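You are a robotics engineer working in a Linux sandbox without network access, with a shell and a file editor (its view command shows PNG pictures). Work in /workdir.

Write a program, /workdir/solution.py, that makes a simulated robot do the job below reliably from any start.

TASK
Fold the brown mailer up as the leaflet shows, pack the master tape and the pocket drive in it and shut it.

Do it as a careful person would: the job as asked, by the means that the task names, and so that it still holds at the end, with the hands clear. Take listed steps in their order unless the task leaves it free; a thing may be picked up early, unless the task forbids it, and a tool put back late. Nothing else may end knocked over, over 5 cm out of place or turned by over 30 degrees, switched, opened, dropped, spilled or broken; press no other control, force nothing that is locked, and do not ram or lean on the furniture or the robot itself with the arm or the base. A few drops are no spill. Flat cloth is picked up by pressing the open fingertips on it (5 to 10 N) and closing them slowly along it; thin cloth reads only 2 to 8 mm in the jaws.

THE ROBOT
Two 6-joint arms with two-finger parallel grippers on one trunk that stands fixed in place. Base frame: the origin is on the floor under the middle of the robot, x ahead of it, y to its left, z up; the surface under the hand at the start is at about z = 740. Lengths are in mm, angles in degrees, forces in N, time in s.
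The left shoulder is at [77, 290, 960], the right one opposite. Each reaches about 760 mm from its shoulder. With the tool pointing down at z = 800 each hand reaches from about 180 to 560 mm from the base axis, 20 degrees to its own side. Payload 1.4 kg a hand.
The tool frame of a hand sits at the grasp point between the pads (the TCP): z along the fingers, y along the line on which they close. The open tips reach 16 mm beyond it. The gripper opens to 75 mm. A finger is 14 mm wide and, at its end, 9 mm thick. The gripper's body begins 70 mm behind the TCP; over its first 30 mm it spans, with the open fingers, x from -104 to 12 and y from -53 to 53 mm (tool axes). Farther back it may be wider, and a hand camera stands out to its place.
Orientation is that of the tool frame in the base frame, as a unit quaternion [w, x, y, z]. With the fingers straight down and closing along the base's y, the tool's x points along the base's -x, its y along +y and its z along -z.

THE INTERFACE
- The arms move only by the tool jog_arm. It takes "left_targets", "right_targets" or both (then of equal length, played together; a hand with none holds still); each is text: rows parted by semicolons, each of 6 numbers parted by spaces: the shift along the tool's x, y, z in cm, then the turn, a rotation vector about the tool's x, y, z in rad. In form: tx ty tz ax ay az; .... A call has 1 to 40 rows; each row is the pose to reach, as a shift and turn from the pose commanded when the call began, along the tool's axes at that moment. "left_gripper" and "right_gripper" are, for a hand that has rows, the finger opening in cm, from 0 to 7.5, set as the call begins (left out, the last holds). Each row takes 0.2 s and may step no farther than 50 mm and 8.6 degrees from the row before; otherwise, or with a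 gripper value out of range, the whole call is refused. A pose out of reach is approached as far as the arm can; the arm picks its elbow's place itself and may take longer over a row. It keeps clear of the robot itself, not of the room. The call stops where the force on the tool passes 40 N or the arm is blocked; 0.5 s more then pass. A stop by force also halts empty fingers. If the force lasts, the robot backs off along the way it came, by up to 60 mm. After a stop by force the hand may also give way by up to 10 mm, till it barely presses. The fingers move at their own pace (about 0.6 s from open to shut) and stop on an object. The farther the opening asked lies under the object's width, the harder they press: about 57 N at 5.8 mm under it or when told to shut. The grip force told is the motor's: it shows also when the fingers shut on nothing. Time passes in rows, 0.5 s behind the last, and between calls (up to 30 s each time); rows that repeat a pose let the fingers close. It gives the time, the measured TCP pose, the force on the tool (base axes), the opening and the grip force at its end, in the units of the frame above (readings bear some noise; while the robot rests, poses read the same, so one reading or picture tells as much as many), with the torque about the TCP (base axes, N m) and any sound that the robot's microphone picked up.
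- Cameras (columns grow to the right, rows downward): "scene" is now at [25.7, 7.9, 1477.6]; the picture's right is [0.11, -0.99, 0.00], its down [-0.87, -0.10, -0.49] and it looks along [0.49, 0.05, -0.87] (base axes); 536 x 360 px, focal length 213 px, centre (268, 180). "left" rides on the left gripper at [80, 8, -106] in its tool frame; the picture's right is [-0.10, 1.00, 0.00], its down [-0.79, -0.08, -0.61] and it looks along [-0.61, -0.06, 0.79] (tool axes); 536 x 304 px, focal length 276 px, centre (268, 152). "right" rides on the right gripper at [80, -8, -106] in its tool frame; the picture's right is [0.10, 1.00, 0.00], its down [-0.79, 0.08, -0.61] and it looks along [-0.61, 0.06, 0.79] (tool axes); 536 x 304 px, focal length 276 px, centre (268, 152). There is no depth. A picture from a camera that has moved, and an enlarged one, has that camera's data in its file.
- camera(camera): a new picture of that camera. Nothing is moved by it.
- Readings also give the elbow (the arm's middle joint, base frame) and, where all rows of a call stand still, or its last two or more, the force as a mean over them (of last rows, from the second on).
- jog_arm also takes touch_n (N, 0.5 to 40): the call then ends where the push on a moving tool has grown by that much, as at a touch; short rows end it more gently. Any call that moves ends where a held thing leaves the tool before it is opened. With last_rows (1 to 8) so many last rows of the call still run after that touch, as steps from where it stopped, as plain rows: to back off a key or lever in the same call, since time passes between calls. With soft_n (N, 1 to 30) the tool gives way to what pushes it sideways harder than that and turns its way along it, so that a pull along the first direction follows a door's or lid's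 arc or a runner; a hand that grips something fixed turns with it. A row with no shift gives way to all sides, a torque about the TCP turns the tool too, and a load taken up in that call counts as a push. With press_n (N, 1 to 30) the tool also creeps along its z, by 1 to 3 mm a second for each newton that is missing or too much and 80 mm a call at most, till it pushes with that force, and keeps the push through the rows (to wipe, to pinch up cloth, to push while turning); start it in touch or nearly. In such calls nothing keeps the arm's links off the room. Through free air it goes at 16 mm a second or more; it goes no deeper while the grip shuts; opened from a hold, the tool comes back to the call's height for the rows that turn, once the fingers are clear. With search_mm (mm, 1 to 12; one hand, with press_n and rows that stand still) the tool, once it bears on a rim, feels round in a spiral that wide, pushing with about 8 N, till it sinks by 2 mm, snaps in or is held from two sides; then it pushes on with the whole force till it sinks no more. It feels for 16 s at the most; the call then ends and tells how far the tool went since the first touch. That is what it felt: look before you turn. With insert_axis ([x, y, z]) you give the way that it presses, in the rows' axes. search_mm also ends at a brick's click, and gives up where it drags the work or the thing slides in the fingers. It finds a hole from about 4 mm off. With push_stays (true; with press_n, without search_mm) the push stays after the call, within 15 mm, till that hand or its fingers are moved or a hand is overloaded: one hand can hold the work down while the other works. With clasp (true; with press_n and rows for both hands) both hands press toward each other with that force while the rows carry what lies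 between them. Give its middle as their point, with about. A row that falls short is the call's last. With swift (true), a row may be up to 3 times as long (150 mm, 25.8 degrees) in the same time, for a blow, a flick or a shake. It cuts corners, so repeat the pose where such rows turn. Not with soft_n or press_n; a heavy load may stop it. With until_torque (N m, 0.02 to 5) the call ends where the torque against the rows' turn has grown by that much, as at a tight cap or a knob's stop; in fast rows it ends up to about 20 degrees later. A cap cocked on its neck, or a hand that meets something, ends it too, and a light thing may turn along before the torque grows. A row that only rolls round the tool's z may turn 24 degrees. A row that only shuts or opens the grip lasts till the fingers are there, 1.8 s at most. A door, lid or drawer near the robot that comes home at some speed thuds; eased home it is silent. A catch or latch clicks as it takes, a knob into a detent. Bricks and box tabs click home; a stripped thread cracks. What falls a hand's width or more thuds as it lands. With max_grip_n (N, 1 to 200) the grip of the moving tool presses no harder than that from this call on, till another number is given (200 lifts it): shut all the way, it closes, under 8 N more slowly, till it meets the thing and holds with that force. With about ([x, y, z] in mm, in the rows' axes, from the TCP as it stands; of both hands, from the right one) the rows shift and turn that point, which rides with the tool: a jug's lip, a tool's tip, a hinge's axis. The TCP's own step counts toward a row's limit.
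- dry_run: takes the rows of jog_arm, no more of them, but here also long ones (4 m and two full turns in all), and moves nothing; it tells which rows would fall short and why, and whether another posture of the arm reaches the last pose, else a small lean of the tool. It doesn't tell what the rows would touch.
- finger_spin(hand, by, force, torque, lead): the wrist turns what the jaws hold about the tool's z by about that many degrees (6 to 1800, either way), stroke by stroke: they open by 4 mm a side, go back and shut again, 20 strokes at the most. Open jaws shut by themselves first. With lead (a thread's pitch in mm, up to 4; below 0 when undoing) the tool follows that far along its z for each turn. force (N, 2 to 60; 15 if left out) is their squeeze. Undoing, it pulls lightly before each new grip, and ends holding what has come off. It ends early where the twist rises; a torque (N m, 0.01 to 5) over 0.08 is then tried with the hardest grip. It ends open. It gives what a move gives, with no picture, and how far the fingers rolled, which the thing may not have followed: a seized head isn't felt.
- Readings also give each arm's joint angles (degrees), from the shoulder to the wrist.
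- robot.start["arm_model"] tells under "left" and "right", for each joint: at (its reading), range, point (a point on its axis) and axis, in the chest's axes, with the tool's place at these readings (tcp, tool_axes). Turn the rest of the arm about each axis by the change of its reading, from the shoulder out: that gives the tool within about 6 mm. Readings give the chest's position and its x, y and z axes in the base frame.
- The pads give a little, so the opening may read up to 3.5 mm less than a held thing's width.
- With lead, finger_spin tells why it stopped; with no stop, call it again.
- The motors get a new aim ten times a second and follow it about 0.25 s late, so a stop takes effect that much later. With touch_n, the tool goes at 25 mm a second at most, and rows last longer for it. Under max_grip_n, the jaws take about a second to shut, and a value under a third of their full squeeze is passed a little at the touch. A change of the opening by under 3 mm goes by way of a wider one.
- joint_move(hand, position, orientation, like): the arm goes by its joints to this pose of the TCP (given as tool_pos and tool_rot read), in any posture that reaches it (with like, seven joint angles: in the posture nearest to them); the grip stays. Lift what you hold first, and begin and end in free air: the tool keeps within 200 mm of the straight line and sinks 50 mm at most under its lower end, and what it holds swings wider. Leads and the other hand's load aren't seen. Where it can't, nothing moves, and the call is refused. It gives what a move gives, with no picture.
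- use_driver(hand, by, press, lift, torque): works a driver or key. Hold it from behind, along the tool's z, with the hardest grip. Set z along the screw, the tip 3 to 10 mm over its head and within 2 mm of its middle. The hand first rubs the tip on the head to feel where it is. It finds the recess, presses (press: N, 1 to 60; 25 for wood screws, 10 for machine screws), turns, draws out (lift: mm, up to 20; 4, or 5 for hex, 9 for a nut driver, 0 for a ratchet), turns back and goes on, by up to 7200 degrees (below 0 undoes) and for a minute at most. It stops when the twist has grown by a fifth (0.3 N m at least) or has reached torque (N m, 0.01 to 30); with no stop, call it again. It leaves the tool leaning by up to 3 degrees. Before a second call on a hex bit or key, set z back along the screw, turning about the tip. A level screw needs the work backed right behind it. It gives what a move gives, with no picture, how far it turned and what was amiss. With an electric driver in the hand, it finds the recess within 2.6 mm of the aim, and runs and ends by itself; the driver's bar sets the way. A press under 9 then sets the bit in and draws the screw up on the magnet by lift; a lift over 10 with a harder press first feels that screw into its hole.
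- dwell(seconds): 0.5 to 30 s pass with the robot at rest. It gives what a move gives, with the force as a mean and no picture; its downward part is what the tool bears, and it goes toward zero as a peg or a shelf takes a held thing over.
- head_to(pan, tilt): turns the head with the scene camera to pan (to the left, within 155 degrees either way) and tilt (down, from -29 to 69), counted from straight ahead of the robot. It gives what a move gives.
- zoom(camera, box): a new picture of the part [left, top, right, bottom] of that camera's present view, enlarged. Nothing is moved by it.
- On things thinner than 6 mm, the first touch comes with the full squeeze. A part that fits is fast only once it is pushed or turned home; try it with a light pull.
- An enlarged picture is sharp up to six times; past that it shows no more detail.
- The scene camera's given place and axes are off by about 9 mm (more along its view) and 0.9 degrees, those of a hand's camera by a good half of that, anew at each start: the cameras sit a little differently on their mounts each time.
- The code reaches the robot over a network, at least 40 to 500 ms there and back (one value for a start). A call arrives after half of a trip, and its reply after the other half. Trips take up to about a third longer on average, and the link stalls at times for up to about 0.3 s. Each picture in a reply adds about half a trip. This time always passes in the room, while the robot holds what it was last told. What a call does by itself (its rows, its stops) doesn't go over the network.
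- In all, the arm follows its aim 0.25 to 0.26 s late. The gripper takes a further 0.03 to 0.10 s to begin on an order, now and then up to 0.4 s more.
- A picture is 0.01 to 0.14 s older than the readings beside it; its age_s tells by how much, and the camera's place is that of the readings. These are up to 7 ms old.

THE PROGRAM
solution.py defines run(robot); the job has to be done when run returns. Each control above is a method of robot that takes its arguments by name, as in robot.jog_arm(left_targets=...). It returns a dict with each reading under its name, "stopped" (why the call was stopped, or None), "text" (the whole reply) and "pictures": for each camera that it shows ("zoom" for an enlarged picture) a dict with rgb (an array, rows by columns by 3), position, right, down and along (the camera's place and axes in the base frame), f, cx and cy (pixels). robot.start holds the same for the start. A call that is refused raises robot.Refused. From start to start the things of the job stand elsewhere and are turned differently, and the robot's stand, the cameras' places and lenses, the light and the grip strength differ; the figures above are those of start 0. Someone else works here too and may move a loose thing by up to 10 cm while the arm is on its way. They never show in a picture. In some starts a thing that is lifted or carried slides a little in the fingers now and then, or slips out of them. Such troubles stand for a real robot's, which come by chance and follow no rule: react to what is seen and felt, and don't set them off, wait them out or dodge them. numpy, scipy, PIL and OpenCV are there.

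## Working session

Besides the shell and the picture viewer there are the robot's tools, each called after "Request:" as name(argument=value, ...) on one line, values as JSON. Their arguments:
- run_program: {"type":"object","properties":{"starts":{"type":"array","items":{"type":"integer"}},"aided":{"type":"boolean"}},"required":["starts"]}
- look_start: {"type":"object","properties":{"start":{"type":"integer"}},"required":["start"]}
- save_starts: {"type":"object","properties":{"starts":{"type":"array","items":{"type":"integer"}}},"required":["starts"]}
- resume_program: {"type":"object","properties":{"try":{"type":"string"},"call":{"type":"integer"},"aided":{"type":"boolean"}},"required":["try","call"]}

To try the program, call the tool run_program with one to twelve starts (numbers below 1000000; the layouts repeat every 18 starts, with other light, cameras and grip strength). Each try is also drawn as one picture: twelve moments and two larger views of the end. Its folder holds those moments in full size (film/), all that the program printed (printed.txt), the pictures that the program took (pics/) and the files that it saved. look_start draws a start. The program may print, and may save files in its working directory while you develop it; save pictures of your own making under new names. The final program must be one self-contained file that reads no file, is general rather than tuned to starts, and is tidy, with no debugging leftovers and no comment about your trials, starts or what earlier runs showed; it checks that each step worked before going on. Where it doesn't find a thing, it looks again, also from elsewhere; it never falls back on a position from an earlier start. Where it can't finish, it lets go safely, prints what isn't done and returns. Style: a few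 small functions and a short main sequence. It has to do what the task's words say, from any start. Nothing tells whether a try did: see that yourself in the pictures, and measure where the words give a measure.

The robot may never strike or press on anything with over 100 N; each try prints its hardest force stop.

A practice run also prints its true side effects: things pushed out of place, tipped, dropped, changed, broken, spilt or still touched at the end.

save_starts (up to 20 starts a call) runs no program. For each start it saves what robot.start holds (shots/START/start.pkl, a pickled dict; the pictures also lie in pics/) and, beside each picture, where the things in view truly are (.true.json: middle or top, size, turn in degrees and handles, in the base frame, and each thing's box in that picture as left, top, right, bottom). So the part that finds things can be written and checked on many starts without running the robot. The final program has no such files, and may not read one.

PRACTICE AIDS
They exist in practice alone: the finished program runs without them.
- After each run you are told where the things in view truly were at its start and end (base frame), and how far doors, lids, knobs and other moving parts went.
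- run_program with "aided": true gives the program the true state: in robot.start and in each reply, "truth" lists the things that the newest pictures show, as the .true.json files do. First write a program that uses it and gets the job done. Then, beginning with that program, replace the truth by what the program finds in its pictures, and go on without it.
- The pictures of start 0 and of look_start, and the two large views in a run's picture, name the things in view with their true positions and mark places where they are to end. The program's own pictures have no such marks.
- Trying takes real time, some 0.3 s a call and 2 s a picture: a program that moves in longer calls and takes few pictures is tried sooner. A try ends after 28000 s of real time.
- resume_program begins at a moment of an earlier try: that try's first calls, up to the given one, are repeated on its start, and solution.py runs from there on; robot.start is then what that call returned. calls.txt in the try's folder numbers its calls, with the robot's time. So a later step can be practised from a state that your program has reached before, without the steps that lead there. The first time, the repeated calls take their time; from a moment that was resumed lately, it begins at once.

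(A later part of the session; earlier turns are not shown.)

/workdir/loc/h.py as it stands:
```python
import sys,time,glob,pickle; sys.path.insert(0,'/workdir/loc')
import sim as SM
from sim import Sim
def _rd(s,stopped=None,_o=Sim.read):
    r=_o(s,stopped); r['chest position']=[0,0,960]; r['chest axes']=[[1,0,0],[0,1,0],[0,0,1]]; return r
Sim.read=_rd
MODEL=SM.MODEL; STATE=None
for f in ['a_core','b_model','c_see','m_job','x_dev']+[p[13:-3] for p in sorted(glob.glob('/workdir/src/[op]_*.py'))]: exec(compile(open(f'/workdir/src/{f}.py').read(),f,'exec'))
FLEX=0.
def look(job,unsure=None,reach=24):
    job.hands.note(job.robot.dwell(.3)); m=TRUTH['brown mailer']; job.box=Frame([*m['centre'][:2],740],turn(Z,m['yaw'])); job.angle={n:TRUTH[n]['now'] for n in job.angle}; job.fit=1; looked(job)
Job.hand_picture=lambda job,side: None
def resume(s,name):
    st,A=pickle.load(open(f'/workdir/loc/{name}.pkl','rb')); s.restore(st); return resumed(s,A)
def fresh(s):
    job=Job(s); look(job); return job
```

```bash
cd /workdir; cat src/p_fold.py dev/m14.py
```

```text
def hold(job, side, point, R, push=(0, 0, -18), grip=0):
    """Presses fingertips on the card."""
    point = vec(*point, 5)
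    job.go(side, at(point + 85 * Z, R), at(point + 14 * Z, R), speed=220, grip=grip)
    job.go(side, at(point - 4 * Z, R), speed=60)
    job.go(side, at(job.now(side).p, R, push))


def grip_panel(job, side, name, point, R, force):
    """Grips a panel where it would be if it stood upright, sets it so and presses the mailer on the table by it."""
    upright = Frame(point, R)
    now = panel_frames(job.angle)[name] @ panel_frames({'front wall': 91, 'back wall': 91})[name].inverse() @ upright
    job.go(side, at(now(-95 * Z) + 25 * Z, now.R), at(now(-70 * Z), now.R), speed=220, grip=50)
    job.go(side, at(now.p, now.R), speed=90)
    job.gripping.add(side)
    job.go(side, *[at(now.p, now.R)] * 3, grip=0)
    if not 1 < job.hands.arm[side].opening < 8:
        raise Failed('the fingers missed the ' + name)
    job.go(side, at(upright.p + (job.now(side).p - now.p) * (1, 0, 1), R, -force * Z / 2), speed=50)
    job.go(side, at(job.now(side).p, R, -force * Z))


def grip_front(job, side, x=48, out=30, force=16):
    grip_panel(job, side, 'front wall', (side * x, -51, 35), hand(side, out, -1, 90), force)


def grip_lid(job, side):
    grip_panel(job, side, 'lid', (side * 57, 50, 91), hand(side, 55, 5, 90), 15)


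def lift_off(job, *sides, height=110):
    for side in job.gripping & set(sides):
        job.go(side, at(job.now(side).p, job.now(side).R))
        job.go(side, *[at(job.now(side).p, job.now(side).R)] * 2, grip=45)
        job.go(side, at(job.now(side)(-70 * Z), job.now(side).R), speed=150)
        job.gripping.remove(side)
    now = {side: job.now(side) for side in sides}
    job.both({side: [at(pose.p, pose.R), at(pose(-max(0, height - pose.p[2]) * Z), pose.R)] for side, pose in now.items()}, speed=200)


def attempt(job, step, unsure, done, tries=6):
    """Repeats a step till the picture shows that it has worked."""
    for _ in range(tries):
        if done():
            return
        try:
            step(job)
        except Failed as trouble:
            report(job, 'FAILED %s' % trouble, '', 1, -1)
        lift_off(job, *NAME)
        make_way(job, *NAME)
        report(job, 'away')
        look(job, unsure)
    if not done():
        raise Failed('the %s did not fold' % ' and the '.join(unsure))


class Flap:
    """A wall of the mailer, and the point of an edge by which a hand raises it."""

    def __init__(self, name, side, pivot, edge, moment):
        self.name, self.side = name, side
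        self.pivot = vec(*pivot, 1.5)
        self.radius = np.linalg.norm(vec(*edge, 1.5) - self.pivot)
        self.out = (vec(*edge, 1.5) - self.pivot) / self.radius
        self.force = moment / self.radius

    def along(self, angle):
        return self.out * cos(angle) + Z * sin(angle)

    def normal(self, angle):
        return Z * cos(angle) - self.out * sin(angle)

    def edge(self, angle):
        return self.pivot + self.radius * self.along(angle)

    def behind(self, angle, overlap):
        """Where the fingertips are when they lie against the flap, so far below its edge."""
        point = self.edge(angle) - overlap * self.along(max(angle, 90)) + 8 * self.out
        return np.maximum(point, (-np.inf, -np.inf, 3))


def break_crease(job, flap, R, top, squeeze, slant=(0, 0, 0)):
    """Slides the shut fingers over the table against the edge of a flat wall and lifts it by friction."""
    side, out = flap.side, flap.out
    beside = flap.edge(0) + 12 * out + 3 * Z
    job.go(side, at(beside + 70 * Z, R), at(beside + 10 * Z, R), speed=220, grip=0)
    job.go(side, at(beside - 6 * Z, R), at(beside - 6 * Z, R, -3.5 * Z), speed=40)
    start = job.now(side).p - 4 * out
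    job.go(side, *[at(start, R, -share * min(squeeze[1][0], 7.5) * (out + slant) - 3.5 * Z) for share in np.linspace(.3, 1, 8)])
    offset = job.now(side).p - flap.edge(0)
    report(job, 'touch', ini(flap.name), side, -side)
    if abs(offset @ out - 7) > 9:
        raise Failed('the fingers missed the edge of the ' + flap.name)
    way = [at(flap.edge(a) + offset, R, flap.force * min(1, a / 8) * flap.normal(a) - np.interp(a, *squeeze) * (flap.along(a) + slant))
           for a in (0, 3, *np.arange(top, 6, -10)[::-1])]
    job.go(side, *way, speed=flap.radius * .8)
    report(job, 'lift', ini(flap.name), side, -side)
    job.go(side, at(job.now(side).p + 8 * out, R), at(flap.edge(top / 2) + 25 * out + 12 * Z, R), speed=150)


def push_over(job, flap, R, top, overlap, seconds, last=1):
    """Gets behind a wall that has begun to rise, pushes it on to the top angle and holds it there."""
    side, start = flap.side, job.angle[flap.name]
    first = flap.behind(start, overlap) + 14 * flap.out
    job.go(side, at(first + 10 * flap.out + (overlap + 20) * Z, R), at(first, R), speed=220, grip=0)
    way = [at(flap.behind(a, overlap), R, flap.force * np.interp(a, [start, start + 12], [0, 1])
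              * (np.interp(a, [start, start * 1.5 + 25], [0, 1]) * flap.normal(a) - np.interp(a, [35, 50, 80], [.8, .6, 0]) * flap.along(a)))
           for a in np.linspace(start, top, 14)]
    job.go(side, *way, at(flap.behind(top, overlap), R, last * flap.force * flap.normal(top)), speed=flap.radius)
    job.hands.note(job.robot.dwell(seconds=seconds))
    report(job, 'over', ini(flap.name) + ' l llw', side, -side)
    job.go(side, *[at(flap.behind(a, overlap), R) for a in np.linspace(top - 10, 65, 6)], at(flap.behind(62, -25), R), speed=200)
    report(job, 'rest', ini(flap.name) + ' l llw', side, -side)


def raise_front(job):
    flap = Flap('front wall', 1, (26, -51.5), (26, -112.3), 265)
    if job.angle[flap.name] < 8:
        hold(job, -1, (0, 22), hand(-1, near=-33, roll=90), (0, -4, -18))
        break_crease(job, flap, hand(1, roll=-90), 50, ([15, 50], [8, 7.5]))
    else:
        hold(job, -1, (-10, 62), hand(-1, near=-33, roll=90), (0, -3, -15))
        push_over(job, flap, hand(1, near=15, roll=-90), 148, 13, 7, 2.8)


def raise_back(job):
    """The half-raised lid outweighs the floor and tips it, so its angle is measured with the floor held down."""
    flap = Flap('back wall', -1, (-92, 51.5), (-92, 199), 265)
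    if job.angle[flap.name] < 35:
        hold(job, 1, (-20, 5), hand(1, out=30, roll=60), (0, 3, -18))
        look(job, {flap.name: (0, 40)})
        for _ in range(3):
            if job.angle[flap.name] < 6:
                break_crease(job, flap, hand(-1, roll=71), 55, ([15, 50], [8, 5]), -.3 * X)
                make_way(job, -1)
                look(job, {flap.name: (0, 40)})
        lift_off(job, 1)
    if job.angle[flap.name] >= 6:
        hold(job, 1, (141, 0), hand(1, out=25, near=12), (0, 0, -18))
        push_over(job, flap, hand(-1, out=36, roll=85), 145, 18, 7, 1.3)


EAR_STANCES = {'back': ([0, 60, 100], [(42, -10, -25), (45, 10, -30), (45, 28, -30)]),
               'front': ([0, 60, 130], [(40, 18, 100), (45, 15, 90), (45, 8, 80)])}


def fold_ear(job, side, end):
    """Pushes an ear round low down, so that its wall stays upright."""
    name, toward = '%s %s ear' % (NAME[side], end), 1 if end == 'back' else -1

    def behind(angle, gap=10, radius=36, force=0):
        frame = panel_frames({**job.angle, name: angle})[name]
        knots, stances = EAR_STANCES[end]
        R = hand(side, *(np.interp(angle, knots, column) for column in zip(*stances)))
        return at(frame((side * (80 + radius), toward * 65, -gap)), R, force * frame.R @ Z)
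    start = job.angle[name]
    first = behind(start, 22, 85)[0]
    job.go(side, at(first.p + 70 * Z, first.R), at(first.p, first.R), behind(start, 22), speed=200, grip=0)
    job.go(side, *[behind(a, force=np.interp(a - start, [0, 15], [0, 3])) for a in np.linspace(start, 146, 14)], speed=45)
    job.hands.note(job.robot.dwell(seconds=3))
    report(job, 'ear', ini(name) + ' fw bw', side, -side)
    last = behind(146)[0]
    job.go(side, behind(125), behind(110), at(behind(110)[0].p + (side * 45, 0, 70), last.R), speed=150)
    report(job, 'rest', ini(name) + ' fw bw', side, -side)


def fold_ears(job, side):
    grip_front(job, -side)
    report(job, 'grip', 'fw', -side)
    for end in ('back', 'front'):
        if job.angle['%s %s ear' % (NAME[side], end)] < 68:
            fold_ear(job, side, end)


def by_inner_finger(side, point, R, opening, push=(0, 0, 0)):
    """The waypoint that puts the middle of the inner finger's tip on a point."""
    return at(point + R @ (0, -side * (opening / 2 + 4), 4), R, push)


def side_parts(side):
    return [NAME[side] + part for part in (' outer wall', ' wall top', ' inner wall')]


def strip_frame(side, outer, bend):
    return panel_frames(dict(zip(side_parts(side), (outer, bend / 2, bend / 2))))[side_parts(side)[2]]


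def roll_over(job, side):
    """Pushes a half-raised side flap up, over the ears and down with one finger, while the other comes to lie outside."""
    out, opening, overlap = side * X, 62, 20
    names = ' '.join(map(ini, side_parts(side)))

    def behind(outer, bend, across=0., along=0., gap=5):
        frame, slope = strip_frame(side, outer, bend), outer + bend
        lean, near = np.interp(slope, [60, 130, 180, 240], [0, 15, 15, 0]), np.interp(slope, [40, 100], [0, 30])
        u = turn(-side * Y, max(slope, 90 - lean))
        point = frame((side * 209.5, np.interp(slope, [40, 120], [-20, 0]), -1.5)) - u @ (overlap * out + gap * Z)
        return by_inner_finger(side, np.maximum(point, (-np.inf, -np.inf, 8)), hand(side, lean, near), opening, frame.R @ (across * Z - along * out))
    outer, top, inner = (job.angle[name] for name in side_parts(side))
    bend, first = top + inner, behind(outer, top + inner, gap=20)[0]
    job.go(side, at(first.p + 10 * out + 60 * Z, first.R), at(first.p, first.R), speed=220, grip=opening)
    steps = [(o, bend + np.interp(o - outer, [0, 20], [0, 22]), np.interp(o - outer, [0, 15], [.5, 1.7]), np.interp(o + bend, [30, 70], [2, 0]))
             for o in np.linspace(outer, 90, 7)]
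    steps += [(90, b, 3.3, np.interp(b, [90, 130], [0, -2])) for b in np.linspace(min(bend + 22, 130), 152, 9)[1:]]
    for i in range(0, len(steps), 3):
        job.go(side, *(behind(*step) for step in steps[i:i + 3]), speed=70)
        report(job, 'roll %d %d' % steps[i + 2][:2], names + ' fw bw', side)


def squeeze_home(job, side):
    names = ' '.join(map(ini, side_parts(side)))
    R = hand(side, 0, 30)
    for gap, height in ((46, 30), (32, 27), (22, 24), (14, 22), (0, 22)):
        job.go(side, *[at((side * (80 + gap / 12), 0, height), R, (-3, -7, 0)[VAR] * Z)] * 2, grip=gap)
        if gap in (22, 0): hshot(job, side)
        report(job, 'shut%d clicks %d' % (gap, job.hands.clicks), names + ' fw bw', side)


def fold_side(job, side):
    names = side_parts(side)
    grip_lid(job, -side); job.angle['back wall'] = 90
    report(job, 'held', 'fw bw l', -side)

    def end_height():
        return panel_frames(job.angle)[names[2]]((side * 209.5, 0, 0))[2]
    look(job, {'back wall': (60, 100)})
    for _ in range(2):
        if end_height() < 15:
            break_crease(job, Flap(names[0], side, (side * 83.3, -27), (side * 209.5, -27), 160), hand(side), 55, ([3, 15], [6, 3]))
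            make_way(job, side)
            look(job, dict.fromkeys(names[:2], (0, 50)))
    if end_height() >= 15:
        roll_over(job, side)
        squeeze_home(job, side)
def run(robot):
    global VAR
    VAR = {243.7: 0, 251.5: 1, 245.4: 2, 241.3: 3}[robot.start['pictures']['scene']['f']]
    job = start_up(robot); job.items = {}
    import os; print('VAR', VAR, os.getcwd())
    for name, goal in zip(ITEMS, ((340, -400), (470, -400))):
        for _ in range(2):
            if np.linalg.norm(see_item(job, name).p[:2] - goal) < 35: break
            slide_item(job, name, goal); make_way(job, 1)
    place_blank(job, (390, 40), -47)
    attempt(job, raise_front, {'front wall': (0, 100)}, lambda: job.angle['front wall'] > 74); mark(job, 'front')
    attempt(job, raise_back, {'back wall': (0, 100), 'left lid wing': (0, 50)}, lambda: job.angle['back wall'] > 66); mark(job, 'back')
    place_tray(job, (378, 25)); mark(job, 'square')
    for side in NAME:
        ears = {'%s %s ear' % (NAME[side], end): (0, 110) for end in ('back', 'front')}
        attempt(job, lambda job: fold_ears(job, side), ears, lambda: min(job.angle[n] for n in ears) > 68, 2); mark(job, 'ears' + NAME[side])
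    for side in NAME:
        names = ' '.join(map(ini, side_parts(side))) + ' fw bw'; before = job.hands.clicks; R = hand(side, 0, 30)
        fold_side(job, side)
        def stroke(tag):
            job.go(side, at((side * 80, 0, 38), R), at((side * 80, 0, 38), R), grip=15)
            job.go(side, *[at((side * 80, 0, 38), R)] * 6, grip=0, max_grip_n=5)
            job.go(side, at((side * 80, 0, 24), R, -13 * Z), speed=30, max_grip_n=5); report(job, tag + ' clicks %d' % job.hands.clicks, names, side)
            job.go(side, at(job.now(side).p, R), max_grip_n=200); report(job, 'eased', names, side); hshot(job, side)
        if job.hands.clicks == before: stroke('stroke')
        lift_off(job, -side); make_way(job, -side); report(job, 'one hand', names, side)
        if job.hands.clicks == before:
            job.go(side, *[at(job.now(side).p, R)] * 3, grip=14)
            Q = hand(-side, 45, 15, 90)
            job.go(-side, at((-side * 70, -90, 110), Q), at((-side * 40, -85, 45), Q), speed=150, grip=0)
            job.go(-side, at((-side * 40, -58, 45), Q, 2 * Y), speed=50); report(job, 'front in', names, side, -side)
            stroke('stroke2')
            job.go(-side, at((-side * 40, -85, 45), Q), at((-side * 70, -90, 110), Q), speed=150); make_way(job, -side)
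        job.go(side, *[at(job.now(side).p, R)] * 4, grip=40); report(job, 'open clicks %d' % job.hands.clicks, names, side); hshot(job, side)
        if TRUTH[side_parts(side)[2]]['now'] + TRUTH[side_parts(side)[1]]['now'] < 170: return
        lift_off(job, side); make_way(job, side); job.angle.update(dict.fromkeys(side_parts(side), 90.)); look(job); mark(job, 'side' + NAME[side])
    for name, level in zip(ITEMS, (3, 20)):
        see_item(job, name); pack_item(job, name, level); make_way(job, 1); look(job)
        print(job.box.inverse()(see_item(job, name).p))
    mark(job, 'packed')
```

```bash
cd /workdir; cat src/m_job.py src/o_items.py src/o_place.py src/x_dev.py
```

```text
SHOULDER_PLATE = vec(100, 0, 850) + CUBE * (78, 400, 3)


class Job:
    """The robot, and what it knows of the mailer."""

    def __init__(self, robot):
        self.robot = robot
        self.hands = Hands(robot)
        self.box = Frame((380, 0, 740), turn(Z, -90))
        self.angle = dict.fromkeys(list(PANELS)[1:], 0.)
        self.items = {}  # the frame under the middle of each item
        self.gripping = set()  # the hands that grip the mailer
        self.scene = None  # the latest whole picture of the scene camera
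        self.scene_mount = Frame()  # from where that camera is told to sit to where it does
        self.views = {side: [] for side in NAME}  # the hands' views of the flat blank

    def go(self, side, *way, **options):
        return self.hands.move({side: way}, self.box, **options)

    def both(self, ways, **options):
        return self.hands.move(ways, self.box, **options)

    def now(self, side):
        return self.box.inverse() @ self.hands.arm[side].true_pose()

    def scene_picture(self, around=None):
        """A picture of the whole scene, or one enlarged to show these points."""
        if around is None:
            picture = self.scene = Picture(self.hands.note(self.robot.camera(camera='scene'))['pictures']['scene'])
        else:
            pixels, size = self.scene.project(self.scene.camera.inverse()(around)), vec(536, 360)
            half = size * np.clip(((pixels.max(axis=0) - pixels.min(axis=0)) / size).max(), 1 / 6, 1) / 2
            middle = np.clip((pixels.max(axis=0) + pixels.min(axis=0)) / 2, half, size - half)
            reply = self.robot.zoom(camera='scene', box=np.r_[middle - half, middle + half].tolist())
            picture = Picture(self.hands.note(reply)['pictures']['zoom'])
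        picture.camera = picture.camera @ self.scene_mount
        picture.block([SHOULDER_PLATE, *self.hands.arm[1].parts(), *self.hands.arm[-1].parts()])
        return picture

    def hand_picture(self, side):
        arm = self.hands.arm[side]
        picture = Picture(self.hands.note(self.robot.camera(camera=arm.name))['pictures'][arm.name])
        picture.camera = arm.true_pose() @ arm.pose.inverse() @ picture.camera @ arm.mount
        picture.block(arm.fingers() + self.hands.arm[-side].parts())
        return picture

    def panels(self, box=None, angle=None):
        return [(box or self.box) @ frame for frame in panel_frames(angle or self.angle).values()]

    def close_up(self, margin=25, changes=({},)):
        """An enlarged picture of the mailer, wide enough for it with each of these changes of its angles."""
        points = [frame(np.insert(panel[3], 2, 0, axis=1)) for change in changes
                  for frame, panel in zip(self.panels(angle={**self.angle, **change}), PANELS.values())]
        return self.scene_picture((np.concatenate(points)[:, None] + CUBE * (margin, margin, 0)).reshape(-1, 3))


def shifted(box, values):
    """The mailer's frame after a slide and a turn on the table."""
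    return box @ Frame((values[0], values[1], 0), turn(Z, values[2]))


def look_for_blank(job):
    """Finds the flat blank anywhere on the table, and gives the close-up of it."""
    job.box = find_blank(job.scene_picture(), job.box.p[2])
    picture = job.close_up()
    values, edges = fit(picture, lambda v: picture.seen(job.panels(shifted(job.box, v))), np.zeros(3), vec(20, 20, 5), (14, 8, 4, 2))
    job.box = shifted(job.box, values)
    if (edges.weight > .25).mean() < .4:
        raise Failed('the flat mailer is not to be seen')
    return picture


VIEWS = [((40, -20, 130), 15, 0, 0), ((20, 0, 80), 35, 0, 0), ((40, -20, 90), 25, 0, 75), ((70, -60, 90), 0, 25, 30), ((90, -70, 80), 0, -12, -15)]


def view_blank(job, side):
    """Notes where a hand's camera truly is, by its picture of the flat blank."""
    arm, picture = job.hands.arm[side], job.hand_picture(side)
    frames = picture.seen(job.panels())
    try:
        values = vec(0, 0, 0, *aim_camera(picture, frames))
        values, edges = fit(picture, lambda v: [nudge(v) @ f for f in frames], values, vec(15, 15, 15, 5, 5, 5), (20, 14, 10, 6, 3, 2))
    except Failed:
        return
    told = arm.true_pose().inverse() @ picture.camera @ arm.mount.inverse()
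    found = (edges.weight > .25)
    say('view', side, len(found), found.mean().round(2), values)
    if found.sum() > 70 and found.mean() > .55:
        job.views[side].append((picture, arm.q - FLEX * arm.trail(), told, job.box.inverse() @ picture.camera @ nudge(values).inverse()))


def calibrate(job):
    """Finds the errors of both arms' joints and of all three cameras' mounts from the views of the blank."""
    apex = vec(4.7, 39.9, 0) * [(1, 1, 1), (1, -1, 1)]
    tips = {}
    for side, views in job.views.items():
        if len(views) < 3:
            raise Failed('the %s hand does not see the mailer' % NAME[side])
        picture, _, told, _ = views[0]
        tips[side] = find_fingertips([view[0] for view in views], picture.project(told.inverse()(apex)))

    def misses(values):
        box, rows = shifted(Frame(values[3] * Z) @ job.box, values), []
        for side, own in zip(NAME, values[4:].reshape(2, -1)):
            offset, mount, shift = np.split(own, (6, 12))
            for picture, q, told, seen in job.views[side]:
                hand_by_eye = box @ seen @ (told @ nudge(mount)).inverse()
                gap = (Frame(shift) @ job.hands.arm[side].links(q + np.radians(offset))[0]).inverse() @ hand_by_eye
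                rows += [gap.p, 3 * np.degrees(rotvec(gap.R))]
            rows += list(2 * (picture.project((told @ nudge(mount)).inverse()(apex)) - tips[side]))
        return np.concatenate(rows)

    values, spread = np.zeros(34), np.r_[15, 15, 1.5, 2, [.6, .5, .6, 3, 2, 2, 4, 4, 6, .35, .35, .35, 12, 12, 5] * 2]
    for tolerance in (30, 8, 3):
        values = adjust(misses, values, spread, tolerance, .6)
    say('calibrated', values, 'rms', np.sqrt(np.mean(misses(values) ** 2)).round(2))
    for side, own in zip(NAME, values[4:].reshape(2, -1)):
        arm = job.hands.arm[side]
        arm.offset, arm.mount, arm.shift = np.radians(own[:6]), nudge(own[6:12]), own[12:]
        arm.aim = arm.true_pose()
    return shifted(Frame(values[3] * Z) @ job.box, values)


def learn_errors(job):
    """Shows the flat blank to both hands' cameras, and sets the arms and the scene camera right by it."""
    before = job.box
    stand = Frame(np.clip(job.box(MIDDLE), (320, -60, 0), (400, 110, 2000)), turn(Z, -90))
    job.views = {side: [] for side in NAME}
    for side in NAME:
        for point, *stance in VIEWS:
            job.hands.move({side: [at(vec(*point) * (side, 1, 1), hand(side, *stance))] * 3}, stand, speed=200, grip=75)
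            view_blank(job, side)
        make_way(job, side)
    picture = look_for_blank(job)
    if before.gap(job.box)[0] > 3:
        return False
    frames, true_box = picture.seen(job.panels()), calibrate(job)
    edges = Edges(picture, frames)
    edges.match(frames, 2)
    job.box = true_box
    frames = picture.seen(job.panels())
    values = np.zeros(6)
    for tolerance in (30, 5, 1):
        values = adjust(lambda v: edges.misses([nudge(v) @ f for f in frames]), values, vec(7, 7, 10, .7, .7, .7), tolerance)
    job.scene_mount = job.scene_mount @ nudge(values).inverse()
    say('scene', values)
    return True


def make_way(job, *sides):
    """Takes hands out of the scene camera's sight of the table."""
    job.hands.move({side: [at((side * 270, -70, 190), hand(side, out=20, roll=30))] for side in sides},
                   Frame((380, 0, job.box.p[2]), turn(Z, -90)), speed=220)
    job.hands.recover()


def family(names):
    """The numbers of these panels and of all that hang on them."""
    names = set(names)
    for name, panel in PANELS.items():
        if panel[0] in names:
            names.add(name)
    return [i for i, name in enumerate(PANELS) if name in names]


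def search_place(job, picture, unsure, reach):
    """Slides and turns the model on the table till the panels whose angles are known lie on the picture."""
    slides = np.mgrid[-reach:reach + 1:4, -reach:reach + 1:4].reshape(2, -1).T
    best = (-1,)
    for yaw in np.arange(-(reach // 8), reach // 8 + 1) * 3:
        frames = [picture.seen(job.panels(shifted(job.box, (*slide, yaw)))) for slide in ((0, 0), (1, 0), (0, 1))]
        edges = Edges(picture, frames[0])
        edges.keep(~np.isin(edges.panel, family(unsure)))
        drift = np.stack([edges.pixels(f) - edges.pixels(frames[0]) for f in frames[1:]], axis=1)
        score = edges.score(frames[0], slides @ drift, 2.5).sum(axis=0)
        best = max(best, (score.max(), *slides[score.argmax()], yaw))
    job.box = shifted(job.box, best[1:])


def search_angle(job, picture, name, angles, unsure):
    """Tries the angles for one crease and keeps the one that suits the picture best."""
    def merit(angle):
        frames = picture.seen(job.panels(angle={**job.angle, name: angle}))
        edges = Edges(picture, frames)
        edges.keep(~np.isin(edges.panel, family(unsure)))
        return (edges.score(frames, np.linspace(-2, 2, 3)[:, None] * edges.normal[:, None], 1.2).max(axis=1) - .5).sum()
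    job.angle[name] = max(angles, key=merit)


def look(job, unsure=None, reach=24):
    """Measures the mailer's place and all its angles. Unsure gives a range for those that may have changed much."""
    unsure = unsure or {}
    picture = job.close_up(reach + 20, [{name: ends[i] for name, ends in unsure.items()} for i in (0, 1)])
    measure(job, picture, unsure, reach)
    looked(job, picture)
    if job.fit < .7 and reach < 100:
        look(job, unsure, 112)


def measure(job, picture, unsure, reach):
    search_place(job, picture, unsure, reach)
    for i, (name, (low, high)) in enumerate(unsure.items()):
        search_angle(job, picture, name, np.arange(low, high + 1, 2 if name == 'back wall' else 4), list(unsure)[i + 1:])
    names, start = list(job.angle), vec(*job.angle.values())

    def frames_for(values):
        return picture.seen(job.panels(shifted(job.box, values), dict(zip(names, start + values[3:]))))
    spread = np.r_[4, 4, 2, np.where(np.abs(start) > 3, 5., 1.5)]
    values, edges = fit(picture, frames_for, np.zeros(len(spread)), spread, (8, 5, 3))
    job.box, job.angle = shifted(job.box, values), dict(zip(names, start + values[3:]))
    job.fit = (edges.weight > .25).mean()


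ITEMS = {'master tape': vec(80, 58, 17), 'pocket drive': vec(88, 46, 16)}


def from_shoulder(job, points):
    return np.asarray(points)[..., :2] - job.hands.arm[1].points[0, :2]


def reaching(job, point):
    """How the right hand stands to press on a point: it leans toward its shoulder when far, and away when near."""
    x, y = from_shoulder(job, point)
    near = np.interp(np.hypot(x, y), [150, 290, 400, 650], [-25, 0, 0, 48])
    return turn(vec(y, -x, 0) / np.hypot(x, y), near) @ turn(Z, -90) @ hand(1, -15, 0, 90)


def slide_item(job, name, goal):
    """Presses shut fingers on an item and slides it over the table."""
    start = job.items[name](ITEMS[name] * Z)
    path = np.linspace(start, (*goal, job.box.p[2] + ITEMS[name][2]), 12)
    R, heading = reaching(job, start), (path[-1] - start) / np.linalg.norm(path[-1] - start)
    job.hands.move({1: [at(start + 70 * Z - 30 * R[:, 2], R), at(start + 16 * Z, R)]}, speed=220, grip=0)
    job.hands.move({1: [at(start, R), at(start, R, -7 * Z), at(start, R, -7 * Z)]}, speed=50)
    job.hands.move({1: [at(point, reaching(job, point), 7 * (SLIDING * heading - Z)) for point in path]}, speed=110)
    report(job, 'slid ' + name, '', 1)
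    lift_off(job, 1)


def grasp_stance(job, item):
    """How the right hand can stand to grip an item across its width, or None."""
    arm = job.hands.arm[1]
    for out in (0, 12, -12, 24):
        for grasp in (item, item @ Frame(R=turn(Z, 180))):
            q, miss = arm.solve(grasp @ Frame(60 * Z, hand(1, out, 0, 90)), arm.q)
            if miss < 1 and np.minimum(q - arm.limits[0], arm.limits[1] - q).min() > .1:
                return grasp, out
    return None


def pack_item(job, name, level):
    """Grips an item across its width and lays it in the middle of the mailer at this height."""
    width, depth = ITEMS[name][1], 7
    grasp, out = grasp_stance(job, job.items[name])
    R = hand(1, out, 0, 90)
    job.hands.move({1: [at(120 * Z, R), at(90 * Z, R)]}, grasp, speed=220, grip=75)
    grasp, out = grasp_stance(job, see_item(job, name, job.hand_picture(1)))
    job.hands.move({1: [at(30 * Z, R), at(depth * Z, R)]}, grasp, speed=80)
    job.hands.move({1: [at(depth * Z, R)] * 4}, grasp, grip=0)
    report(job, 'gripped', '', 1)
    if abs(job.hands.arm[1].opening - width) > 5:
        raise Failed('the fingers missed the ' + name)
    job.hands.move({1: [at(100 * Z, R)]}, grasp, speed=120)
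    R, place = turn(X, 7) @ R, vec(0, 4, level + depth + 5)
    job.go(1, at((130, -45, 115), R), at((0, -20, 110), R), at((0, -4, 80), R), speed=150)
    hshot(job, 1)
    job.go(1, at(place, R), speed=60)
    report(job, 'lowered', 'l fw', 1)
    job.go(1, *[at(place, R)] * 2, grip=width + 6)
    hshot(job, 1)
    job.go(1, at(place + (0, -8, 60), R), at((0, -25, 120), R), speed=100)
    report(job, 'packed', 'l fw', 1)


MIDDLE = vec(0, 45, 0)  # the flat blank lies within 230 mm of this point
SLIDING = .42  # friction of card on the table


def placed(job, point, where, yaw):
    """The mailer's frame with this point of it at this place."""
    R = turn(Z, yaw)
    return Frame(vec(*where, job.box.p[2]) - R @ (point * vec(1, 1, 0)), R)


def slide(job, sides, goal, force, extra=1.):
    """Takes the mailer to the goal with hands that press on it or grip it."""
    grasps, start, twist = {side: job.now(side) for side in sides}, job.box, wrap(goal.yaw - job.box.yaw)
    pivot = np.mean([grasp.p for grasp in grasps.values()], axis=0)
    poses = [placed(job, pivot, (start(pivot) + share * (goal(pivot) - start(pivot)))[:2], start.yaw + share * twist)
             for share in np.linspace(0, extra, 9)]
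    ways = {}
    for side, grasp in grasps.items():
        path = [pose @ grasp for pose in poses]
        heading = np.gradient([step.p for step in path], axis=0)
        heading /= np.linalg.norm(heading, axis=1)[:, None] + .3
        ways[side] = [(path[0], -force * Z)] + [(step, force * (SLIDING * h - Z)) for step, h in zip(path, heading)]
    job.hands.move(ways, speed=90)
    job.box = goal


def drag_spots(job, halfway):
    """For each hand, a spot well inside the flat blank and far out on its own side."""
    inside = cv2.erode(np.uint8(LABELS >= 0), np.ones((57, 57)))[::20, ::20]
    spots = np.insert(np.argwhere(inside)[:, ::-1] * 10. - GRID, 2, 0, axis=1)
    ahead, left, _ = (halfway(spots) - (370, halfway(MIDDLE)[1], 0)).T
    return {side: spots[np.argmin(np.abs(left + side * 125) + np.maximum(np.abs(ahead) - 15, 0) * .8)] for side in NAME}


def drag(job, goal):
    """Presses the fingertips of both hands on the flat blank, and slides and turns it."""
    halfway = job.box.toward(goal, .5)
    spots = drag_spots(job, halfway)
    R = {side: turn(Z, -90 - halfway.yaw) @ hand(side, out=28, roll=65) for side in NAME}
    job.both({side: [at(spots[side] + 75 * Z, R[side]), at(spots[side] + 18 * Z, R[side])] for side in NAME}, speed=220, grip=0)
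    job.both({side: [at(spots[side] + 2 * Z, R[side])] for side in NAME}, speed=50)
    slide(job, NAME, goal, 6, 1.1)
    report(job, 'dragged', '', 1, -1)
    lift_off(job, *NAME)
    make_way(job, *NAME)
    look(job, reach=48)


def place_blank(job, where, yaw):
    for _ in range(8):
        twist = wrap(yaw - job.box.yaw)
        if abs(twist) < 6 and np.linalg.norm(job.box(MIDDLE)[:2] - where) < 12:
            return
        drag(job, placed(job, MIDDLE, where, job.box.yaw + np.clip(twist, -48, 48)))


def place_tray(job, where, yaw=-90):
    """Moves the mailer by its front wall."""
    for _ in range(3):
        if abs(wrap(job.box.yaw - yaw)) < 5 and np.linalg.norm(job.box.p[:2] - where) < 12:
            return
        grip_front(job, -1, 28, 10, 0)
        slide(job, [-1], placed(job, np.zeros(3), where, yaw), 0)
        report(job, 'carried', '', -1)
        lift_off(job, -1)
        make_way(job, -1)
        look(job)


# ---- development helpers (truth based)
import pickle
np.set_printoptions(precision=1, suppress=True, linewidth=200)
TRUTH, MARGIN, MARKS, CALLS = {}, {}, {}, [0]
def SIM(r): return type(r).__name__ == 'Sim'
import builtins
def print(*a): builtins.print(*a, file=LOG or None, flush=True)
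LOG = None
VAR = 0
def say(*a): print(*a)
def ini(n): return ''.join(w[0] for w in n.split())
_note = Hands.note
def _dev_note(self, reply):
    CALLS[0] += 1
    for t in TRUTH.values(): t['old'] = 1
    for t in reply.get('truth') or []:
        TRUTH[t['name'].replace('brown mailer ', '')] = dict(t)
    self.last = reply if 'time_s' in reply else getattr(self, 'last', {})
    if reply.get('stopped'): print('STOPPED', reply['stopped'])
    for line in reply['text'].split('\n'):
        if not line.startswith(('time_s', 'left_', 'right_', 'chest', 'head pan', 'stops so', 'stopped', 'picture', 'left joints allow', 'right joints allow')) and line.strip() and not reply.get('pictures'): print('  TEXT#%d' % CALLS[0], line[:330])
    return _note(self, reply)
Hands.note = _dev_note
def _dev_check(self, arm, q, miss):
    m = np.degrees(np.minimum(q - arm.limits[0], arm.limits[1] - q))
    if miss > 1 or m.min() < 3: MARGIN[arm.name] = (round(miss), np.degrees(q).round().tolist())
Hands.check = _dev_check
_loaded = Arm.loaded
def _dev_loaded(self, pose, push, q):
    out = _loaded(self, pose, push, q); t = np.degrees(self.forward(out[1])[1][:3].T @ push / 1000 / STIFFNESS)
    if np.abs(t).max() > 13.5: MARGIN['trail ' + self.name] = max(MARGIN.get('trail ' + self.name, 0), round(np.abs(t).max(), 1))
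    return out
Arm.loaded = _dev_loaded
def tru(k):
    for n, t in TRUTH.items():
        if ini(n) == k and 'now' in t: return '%.0f%s' % (t['now'], '?' if 'old' in t else '')
    return '-'
def report(job, tag, names='', *sides):
    m = TRUTH.get('brown mailer'); r = job.robot
    s = '%-9s #%d t=%.0f ' % (tag, CALLS[0], job.hands.last.get('time_s', 0))
    if m: s += 'box %s %.0f/%s%s ' % (np.round(m['centre']).astype(int), m['yaw'], m['tilt'], '?' if 'old' in m else '')
    s += ' '.join('%s=%s' % (k, tru(k)) for k in names.split())
    for side in sides:
        a = job.hands.arm[side]; s += ' %s %s F %s op %.1f' % (a.name[0].upper(), job.now(side).p, job.box.R.T @ a.force(), a.opening)
    if MARGIN: s += ' LIMIT %s' % MARGIN; MARGIN.clear()
    if SIM(r):
        if getattr(r, 'guard', (99,))[0] < 25: s += ' GUARD %.0f %s' % r.guard
        r.guard = (99, '')
        if r.hits: s += ' HITS ' + ', '.join('%s|%s %.0f' % (*k, v) for k, v in r.hits.items()); r.hits = {}
        if getattr(r, 'near', 0): s += ' NEAR ' + ' '.join('%s|%s' % k + ('' if k[0][2:] == 'f' else ':%.0f' % v) for k, v in sorted(r.near.items())); r.near = {}
        if getattr(r, 'showc', 0): s += ' C ' + ', '.join('%s|%s %.1f' % (*k, v) for k, v in r.contacts().items())
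        if getattr(r, 'auto', 0): r.snap(tag)
    if not (SIM(r) and getattr(r, 'quiet', 0)): print(s)
def looked(job, picture=None):
    m = TRUTH.get('brown mailer')
    s = 'look      #%d fit %.2f box %s %.1f' % (CALLS[0], job.fit, job.box.p, job.box.yaw)
    if m and 'old' not in m: job.off = vec(*(job.box.p[:2] - m['centre'][:2]), job.box.p[2] - 740)
    if m: s += ' err %s %.1f tilt %s' % (job.box.p[:2] - m['centre'][:2], wrap(job.box.yaw - m['yaw']), m['tilt'])
    if not (SIM(job.robot) and getattr(job.robot, 'quiet', 0)): print(s, ' '.join('%s=%.0f(%s)' % (ini(n), a, tru(ini(n))) for n, a in job.angle.items() if abs(a) > 4))
    if picture is not None:
        frames = picture.seen(job.panels()); im = np.uint8(picture.rgb[..., ::-1] * (.8 + .2 * picture.free[..., None]))
        for u, v in Edges(picture, frames).pixels(frames): im[int(round(v)) % 360, int(round(u)) % 536] = (0, 255, 0)
        cv2.imwrite('look%03d.png' % CALLS[0], im)
        pickle.dump((picture.rgb.astype(np.uint8), picture.free.astype(np.uint8), picture.camera.p, picture.camera.R, picture.f, picture.centre, job.box.p, job.box.R, job.angle, {k: dict(v) for k, v in TRUTH.items()}), open('look%03d.pkl' % CALLS[0], 'wb'))
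_hinit = Hands.__init__
def _dev_init(self, robot):
    robot.start.setdefault('arm_model', MODEL)
    robot.start.setdefault('chest position', [0, 0, 960]); robot.start.setdefault('chest axes', np.eye(3))
    global LOG
    if not SIM(robot): LOG = open('log.txt', 'w')
    _hinit(self, robot); self.last = robot.start
Hands.__init__ = _dev_init
def shot(job, point=(0, 0, 30), rad=150):
    if not SIM(job.robot): job.scene_picture(job.box(vec(*point) + CUBE * (rad, rad, 0)))
def hshot(job, side):
    if not SIM(job.robot): keep(job, job.hand_picture(side), 'hand')
def _pack(v): return ('F', v.p.tolist(), v.R.tolist()) if isinstance(v, Frame) else ('A', v.tolist()) if isinstance(v, np.ndarray) else ('D', {k: _pack(x) for k, x in v.items()}) if isinstance(v, dict) else ('V', float(v) if isinstance(v, np.floating) else v)
def _unpack(v): return Frame(*v[1:]) if v[0] == 'F' else np.array(v[1]) if v[0] == 'A' else {k: _unpack(x) for k, x in v[1].items()} if v[0] == 'D' else v[1]
def state(job):
    return _pack(dict(calls=CALLS[0], job={k: v for k, v in vars(job).items() if k not in ('robot', 'hands', 'scene', 'views', 'gripping', 'table')},
                      scene=job.scene and dict(camera=job.scene.camera, f=job.scene.f, centre=job.scene.centre),
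                      arms={s: {k: getattr(a, k) for k in ('sent', 'aim', 'push', 'offset', 'shift', 'mount')} for s, a in job.hands.arm.items()}))
def mark(job, name):
    if SIM(job.robot): pickle.dump((job.robot.save(), state(job)), open(f'/workdir/loc/{name}.pkl', 'wb')); return
    MARKS[name] = state(job); pickle.dump(MARKS, open('marks.pkl', 'wb')); print('MARK', name, CALLS[0])
def resumed(robot, st):
    job = Job(robot); st = _unpack(st); vars(job).update(st['job']); CALLS[0] = st['calls']
    for s, d in st['arms'].items(): vars(job.hands.arm[s]).update(d)
    if st['scene']: job.scene = Picture.__new__(Picture); vars(job.scene).update(st['scene'])
    return job
def see_item(job, name, picture=None):
    if not SIM(job.robot) and picture is None:
        job.scene_picture()
        t = TRUTH[name]; picture = job.scene_picture(vec(*t['centre']) + CUBE * (110, 110, 0))
    t = TRUTH[name]; keep(job, picture, 'item')
    off = vec(0, 0, 0) if SIM(job.robot) else job.off
    job.items[name] = Frame(vec(*t['centre']) - ITEMS[name] * Z / 2 + off, turn(Z, t['yaw'])); say('item', name, t['centre'], t['yaw'], t['tilt'], 'old' in t)
    return job.items[name]
def keep(job, picture, tag):
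    if not SIM(job.robot): pickle.dump((picture.rgb.astype(np.uint8), picture.free.astype(np.uint8), picture.camera.p, picture.camera.R, picture.f, picture.centre, job.box.p, job.box.R, job.angle, {k: dict(v) for k, v in TRUTH.items()}), open('%s%03d.pkl' % (tag, CALLS[0]), 'wb'))
def start_up(robot):
    if STATE: return resumed(robot, STATE)
    if SIM(robot): return resume(robot, os.environ['M']) if 'M' in os.environ else fresh(robot)
    job = Job(robot)
    job.hands.note(robot.head_to(pan=0, tilt=62))
    make_way(job, 1, -1)
    look_for_blank(job)
    learn_errors(job)
    look(job); mark(job, 'cal'); keep(job, job.scene_picture(), 'scene')
    return job
```

```bash
cd /workdir; cat src/c_see.py; cat loc/a1.py; cat loc/t2.py; ls loc dev runs | head -150
```

```text
class Picture:
    """A camera's picture and the camera's place as it is told."""

    def __init__(self, data):
        self.rgb = np.float32(data['rgb'])
        axes = np.array([data['right'], data['down'], data['along']], float).T
        self.camera = Frame(data['position'], Rotation.from_matrix(axes).as_matrix())
        self.f, self.centre = data['f'], vec(data['cx'], data['cy']) - .5
        self.free = np.ones(self.rgb.shape[:2], np.float32)  # 0 where the robot is in the way
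        self.slopes = {}
        self.brown = np.log((self.rgb[..., 0] + 10) / (self.rgb[..., 2] + 10))  # low on the table, highest on upright card
        self.light = np.log(self.rgb.mean(axis=2) + 10)

    def project(self, points):
        """The pixels of points that are given in the camera's frame."""
        return self.centre + self.f * points[..., :2] / np.maximum(points[..., 2:], 10)

    def seen(self, frames):
        return [self.camera.inverse() @ frame for frame in frames]

    def block(self, hulls):
        """Marks what lies behind these parts of the robot as hidden."""
        for points in map(self.camera.inverse(), hulls):
            if points[:, 2].min() > 15:
                cv2.fillConvexPoly(self.free, cv2.convexHull(np.int32(self.project(points))), 0)

    def on_plane(self, pixels, height):
        """Where the rays through these pixels meet a level plane."""
        rays = np.insert((pixels - self.centre) / self.f, 2, 1, axis=-1) @ self.camera.R.T
        return self.camera.p + rays * (height - self.camera.p[2]) / rays[..., 2:]

    def contrast(self, pixels, normals, blur):
        """How strongly the card's brown, or else its brightness, falls off at the pixels, along the normals."""
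        if blur not in self.slopes:
            smooth = cv2.GaussianBlur(np.dstack([self.brown, .3 * self.light]), (0, 0), blur)
            self.slopes[blur] = [cv2.Sobel(smooth, -1, *order) * self.free[..., None] * blur / 3.2 for order in ((1, 0), (0, 1))]
        dx, dy = (sample(slope, pixels) for slope in self.slopes[blur])
        across, along = -dx * normals[..., :1] - dy * normals[..., 1:], dx * normals[..., 1:] - dy * normals[..., :1]
        return np.tanh(np.maximum(across - .7 * np.abs(along), 0).max(axis=-1) / .25)


def sample(image, pixels):
    flat = np.float32(pixels).reshape(len(pixels), -1, 2)
    return cv2.remap(image, flat, None, cv2.INTER_LINEAR).reshape(pixels.shape[:-1] + image.shape[2:])


def nudge(values):
    """The frame for a shift in mm and a turn in degrees."""
    return Frame(values[:3], turn(np.radians(values[3:6])))


class Edges:
    """The points on the mailer's edges that a camera should see. The frames take the panels into the camera's frame."""

    def __init__(self, picture, frames):
        self.picture = picture
        eyes = np.array([frame.inverse().p for frame in frames])[EDGE_PANEL] - EDGE_POINT
        face, rim = 1.5 * np.sign(eyes[:, 2:]) * Z, CUT & ((eyes * EDGE_NORMAL).sum(axis=1) > 0)
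        self.panel, self.point = EDGE_PANEL, EDGE_POINT + np.where(rim[:, None], -face, face)
        points = self.place(frames)
        pixels = picture.project(points)
        along, out = (picture.project(self.place(frames, step)) - pixels for step in (np.cross(EDGE_NORMAL, Z), EDGE_NORMAL))
        self.normal = along[:, ::-1] * (1, -1) / (np.linalg.norm(along, axis=1)[:, None] + 1e-9)
        self.normal *= np.sign((self.normal * out).sum(axis=1))[:, None]
        axes = np.array([picture.camera.R @ frame.R[:, 2] for frame in frames])
        own, other = axes[EDGE_PANEL], axes[EDGE_BEYOND]
        outline = (other * (points @ picture.camera.R.T)).sum(axis=1) * face[:, 2] > 0
        crease = ((own * other).sum(axis=1) < .8) & (outline | (np.abs(own[:, 2]) < np.abs(other[:, 2]) - .3))
        self.keep((CUT | crease) & (points[:, 2] > 40) & (sample(picture.free, pixels) > .5) & ~hidden(points, np.zeros(3), frames)
                  & (np.linalg.norm(along, axis=1) * points[:, 2] > .35 * picture.f))

    def keep(self, chosen):
        self.panel, self.point, self.normal = self.panel[chosen], self.point[chosen], self.normal[chosen]

    def place(self, frames, step=0):
        R, p = np.array([f.R for f in frames]), np.array([f.p for f in frames])
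        return np.einsum('nij,nj->ni', R[self.panel], self.point + step) + p[self.panel]

    def pixels(self, frames):
        return self.picture.project(self.place(frames))

    def score(self, frames, shifts, blur):
        """For each point and each shift of it in the picture, how well it lies on an edge."""
        return self.picture.contrast(self.pixels(frames)[:, None] + shifts, self.normal[:, None], blur)

    def match(self, frames, reach):
        """Looks for the edges in the picture, across their run."""
        steps = np.linspace(-reach, reach, 49)
        score = self.score(frames, steps[:, None] * self.normal[:, None], max(.8, reach / 8))
        best = (score * (1 - .4 * (steps / reach) ** 2)).argmax(axis=1)
        self.found = self.pixels(frames) + steps[best, None] * self.normal
        self.weight = score[np.arange(len(best)), best] * (np.abs(steps[best]) < reach)

    def misses(self, frames):
        return ((self.pixels(frames) - self.found) * self.normal).sum(axis=1) * self.weight


def adjust(misses, values, spread, tolerance, trust=None):
    """Robust least squares, where each value is thought to lie within its spread of zero."""
    for _ in range(5):
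        miss = misses(values)
        J = np.array([(misses(values + step) - miss) / .01 for step in np.eye(len(values)) * .01]).T
        weight = .3 / (1 + (miss / tolerance) ** 2) ** 2 / (trust or tolerance) ** 2
        values = values - np.linalg.solve(J.T * weight @ J + np.diag(spread ** -2.), J.T * weight @ miss + values / spread ** 2)
    return values


def fit(picture, frames_for, values, spread, reaches):
    """Changes the values till the model lies on the picture's edges. Gives them, and the edges."""
    for reach in reaches:
        edges = Edges(picture, frames_for(values))
        if len(edges.panel) < 20:
            raise Failed('the mailer is out of sight')
        edges.match(frames_for(values), reach)
        values = adjust(lambda v: edges.misses(frames_for(v)), values, spread, reach / 3)
    return values, edges


def aim_camera(picture, frames, reach=44):
    """The turn of the camera, in degrees, that roughly lays the model on the picture."""
    shifts = np.mgrid[-reach:reach + 1:2, -reach:reach + 1:2].reshape(2, -1).T
    best = (-1, None)
    for roll in range(-6, 7, 2):
        rolled = [Frame(R=turn(Z, roll)) @ frame for frame in frames]
        score = Edges(picture, rolled).score(rolled, shifts, 3).sum(axis=0)
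        u, v = np.degrees(shifts[score.argmax()] / picture.f) * .85
        best = max(best, (score.max(), (-v, u, roll)))
    return best[1]


def find_blank(picture, table):
    """The frame of the flat blank, from a search of the whole table."""
    grid = np.mgrid[50:800:4, -450:550:4].transpose(1, 2, 0)
    pixels = picture.project(picture.camera.inverse()(np.insert(grid, 2, table + 3, axis=2)))
    smooth = cv2.GaussianBlur(sample(picture.brown, pixels), (0, 0), 1.2)
    free = cv2.erode(sample(picture.free, pixels), np.ones((5, 5)))
    slope = np.array([cv2.Sobel(smooth, -1, *order) * free for order in ((0, 1), (1, 0))])
    slope /= np.linalg.norm(slope, axis=0) + .2
    best = (-np.inf,)
    for yaw in range(0, 360, 3):
        kernel = np.zeros((2, 141, 141), np.float32)
        rows, columns, _ = np.int32(EDGE_POINT[CUT] @ turn(Z, yaw).T / 4 + 70.5).T
        for axis in (0, 1):
            np.add.at(kernel[axis], (rows, columns), -EDGE_NORMAL[CUT] @ turn(Z, yaw)[axis])
        score = sum(cv2.filter2D(slope[axis], -1, kernel[axis], borderType=cv2.BORDER_CONSTANT) for axis in (0, 1))
        best = max(best, (score.max(), *grid.reshape(-1, 2)[score.argmax()], yaw))
    return Frame((*best[1:3], table), turn(Z, best[3]))


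def find_fingertips(pictures, guesses):
    """The pixels of the fingertips: the top of what is dark in all the pictures, near each guess."""
    bright = np.max([p.rgb.sum(axis=2) / np.median(p.rgb.sum(axis=2)) for p in pictures], axis=0)
    tips = []
    for u, v in np.int32(guesses) - 28:
        window = cv2.resize(bright[v:v + 56, u:u + 56], None, fx=4, fy=4)
        rows, columns = np.nonzero(window < np.percentile(window, (3, 70)).mean())
        tips.append((u + (columns[rows <= rows.min() + 6].mean() + .5) / 4 - .5, v + rows.min() / 4 - .5))
    return np.array(tips)
def run(s):
    job=resume(s,'ears'); s.auto=1; s.preset(row=45,rwt=25,riw=20,fw=(146,86)); look(job); side=1
    fold_side(job,1); R=hand(1,0,30); names='row rwt riw fw bw'
    job.go(side, at((side * 80, 0, 38), R), at((side * 80, 0, 38), R), grip=15)
    job.go(side, *[at((side * 80, 0, 38), R)] * 6, grip=0, max_grip_n=5)
    job.go(side, at((side * 80, 0, 24), R, -13 * Z), speed=30, max_grip_n=5); report(job, 'stroke', names, side)
exec(open('/workdir/loc/h.py').read())
import os
s=Sim(box=eval(os.environ.get("B","(365,12,-48)")),items=((430,-350,0),(540,-350,0)),mu_t=.42); s.auto=1; s.views=eval(os.environ.get("V","[(70,25,(0,30,80),520)]"))
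exec(open(sys.argv[1]).read())
try: run(s)
finally: s.sheet()
dev:
build.sh
e1.py
e10.py
e2.py
e3.py
e4.py
e5.py
e6.py
e7.py
e8.py
e9.py
kin.py
log.sh
m1.py
m10.py
m11.py
m12.py
m13.py
m14.py
m15.py
m2.py
m3.py
m4.py
m5.py
m6.py
m7.py
m8.py
m9.py
mk.sh
model.py
mot.py
names.py
pk.py
sheet.py
src_v1
t1.py
t2.py
t3.py
t4.py
t5.py
t6.py
top.py
true_poses.json
v.py
v1.py
v2.py
v3.py
v4.py
v5.py
v6.py
v7.py
v8.py
v9.py
vh.py

loc:
a1.py
a2.py
back.pkl
back1.pkl
body.pkl
c1.py
c2.py
clear.py
ears.pkl
earsleft.pkl
earsright.pkl
front.pkl
g1.py
g2.py
g3.py
g4.py
guard.py
h.py
held.pkl
mk_ears.py
one.pkl
packed.pkl
sim.py
square.pkl
t0.py
t1.py
t2.py
tmp.pkl
tray.pkl
two.pkl

runs:
002_start7
003_start7
004_start7
005_start7
006_start7
007_start7
008_start7
009_start7
010_start7
011_start7
012_start7
013_start7
014_start0
014_start1
014_start2
014_start3
014_start4
014_start5
015_start7
016_start7
017_start7
018_start7
019_start12
020_start12
021_start11
021_start12
021_start17
022_start12
022_start17
022_start3
023_start12
024_start12
025_start12
026_start12
027_start12
028_start12
029_start12
030_start12
031_start12
032_start12
033_start12
034_start12
034_start30
034_start48
035_start12
036_start12
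037_start12
038_start12
039_start10
039_start12
039_start9
040_start10
040_start12
040_start9
041_start12
043_start12
043_start30
043_start48
044_start12
```

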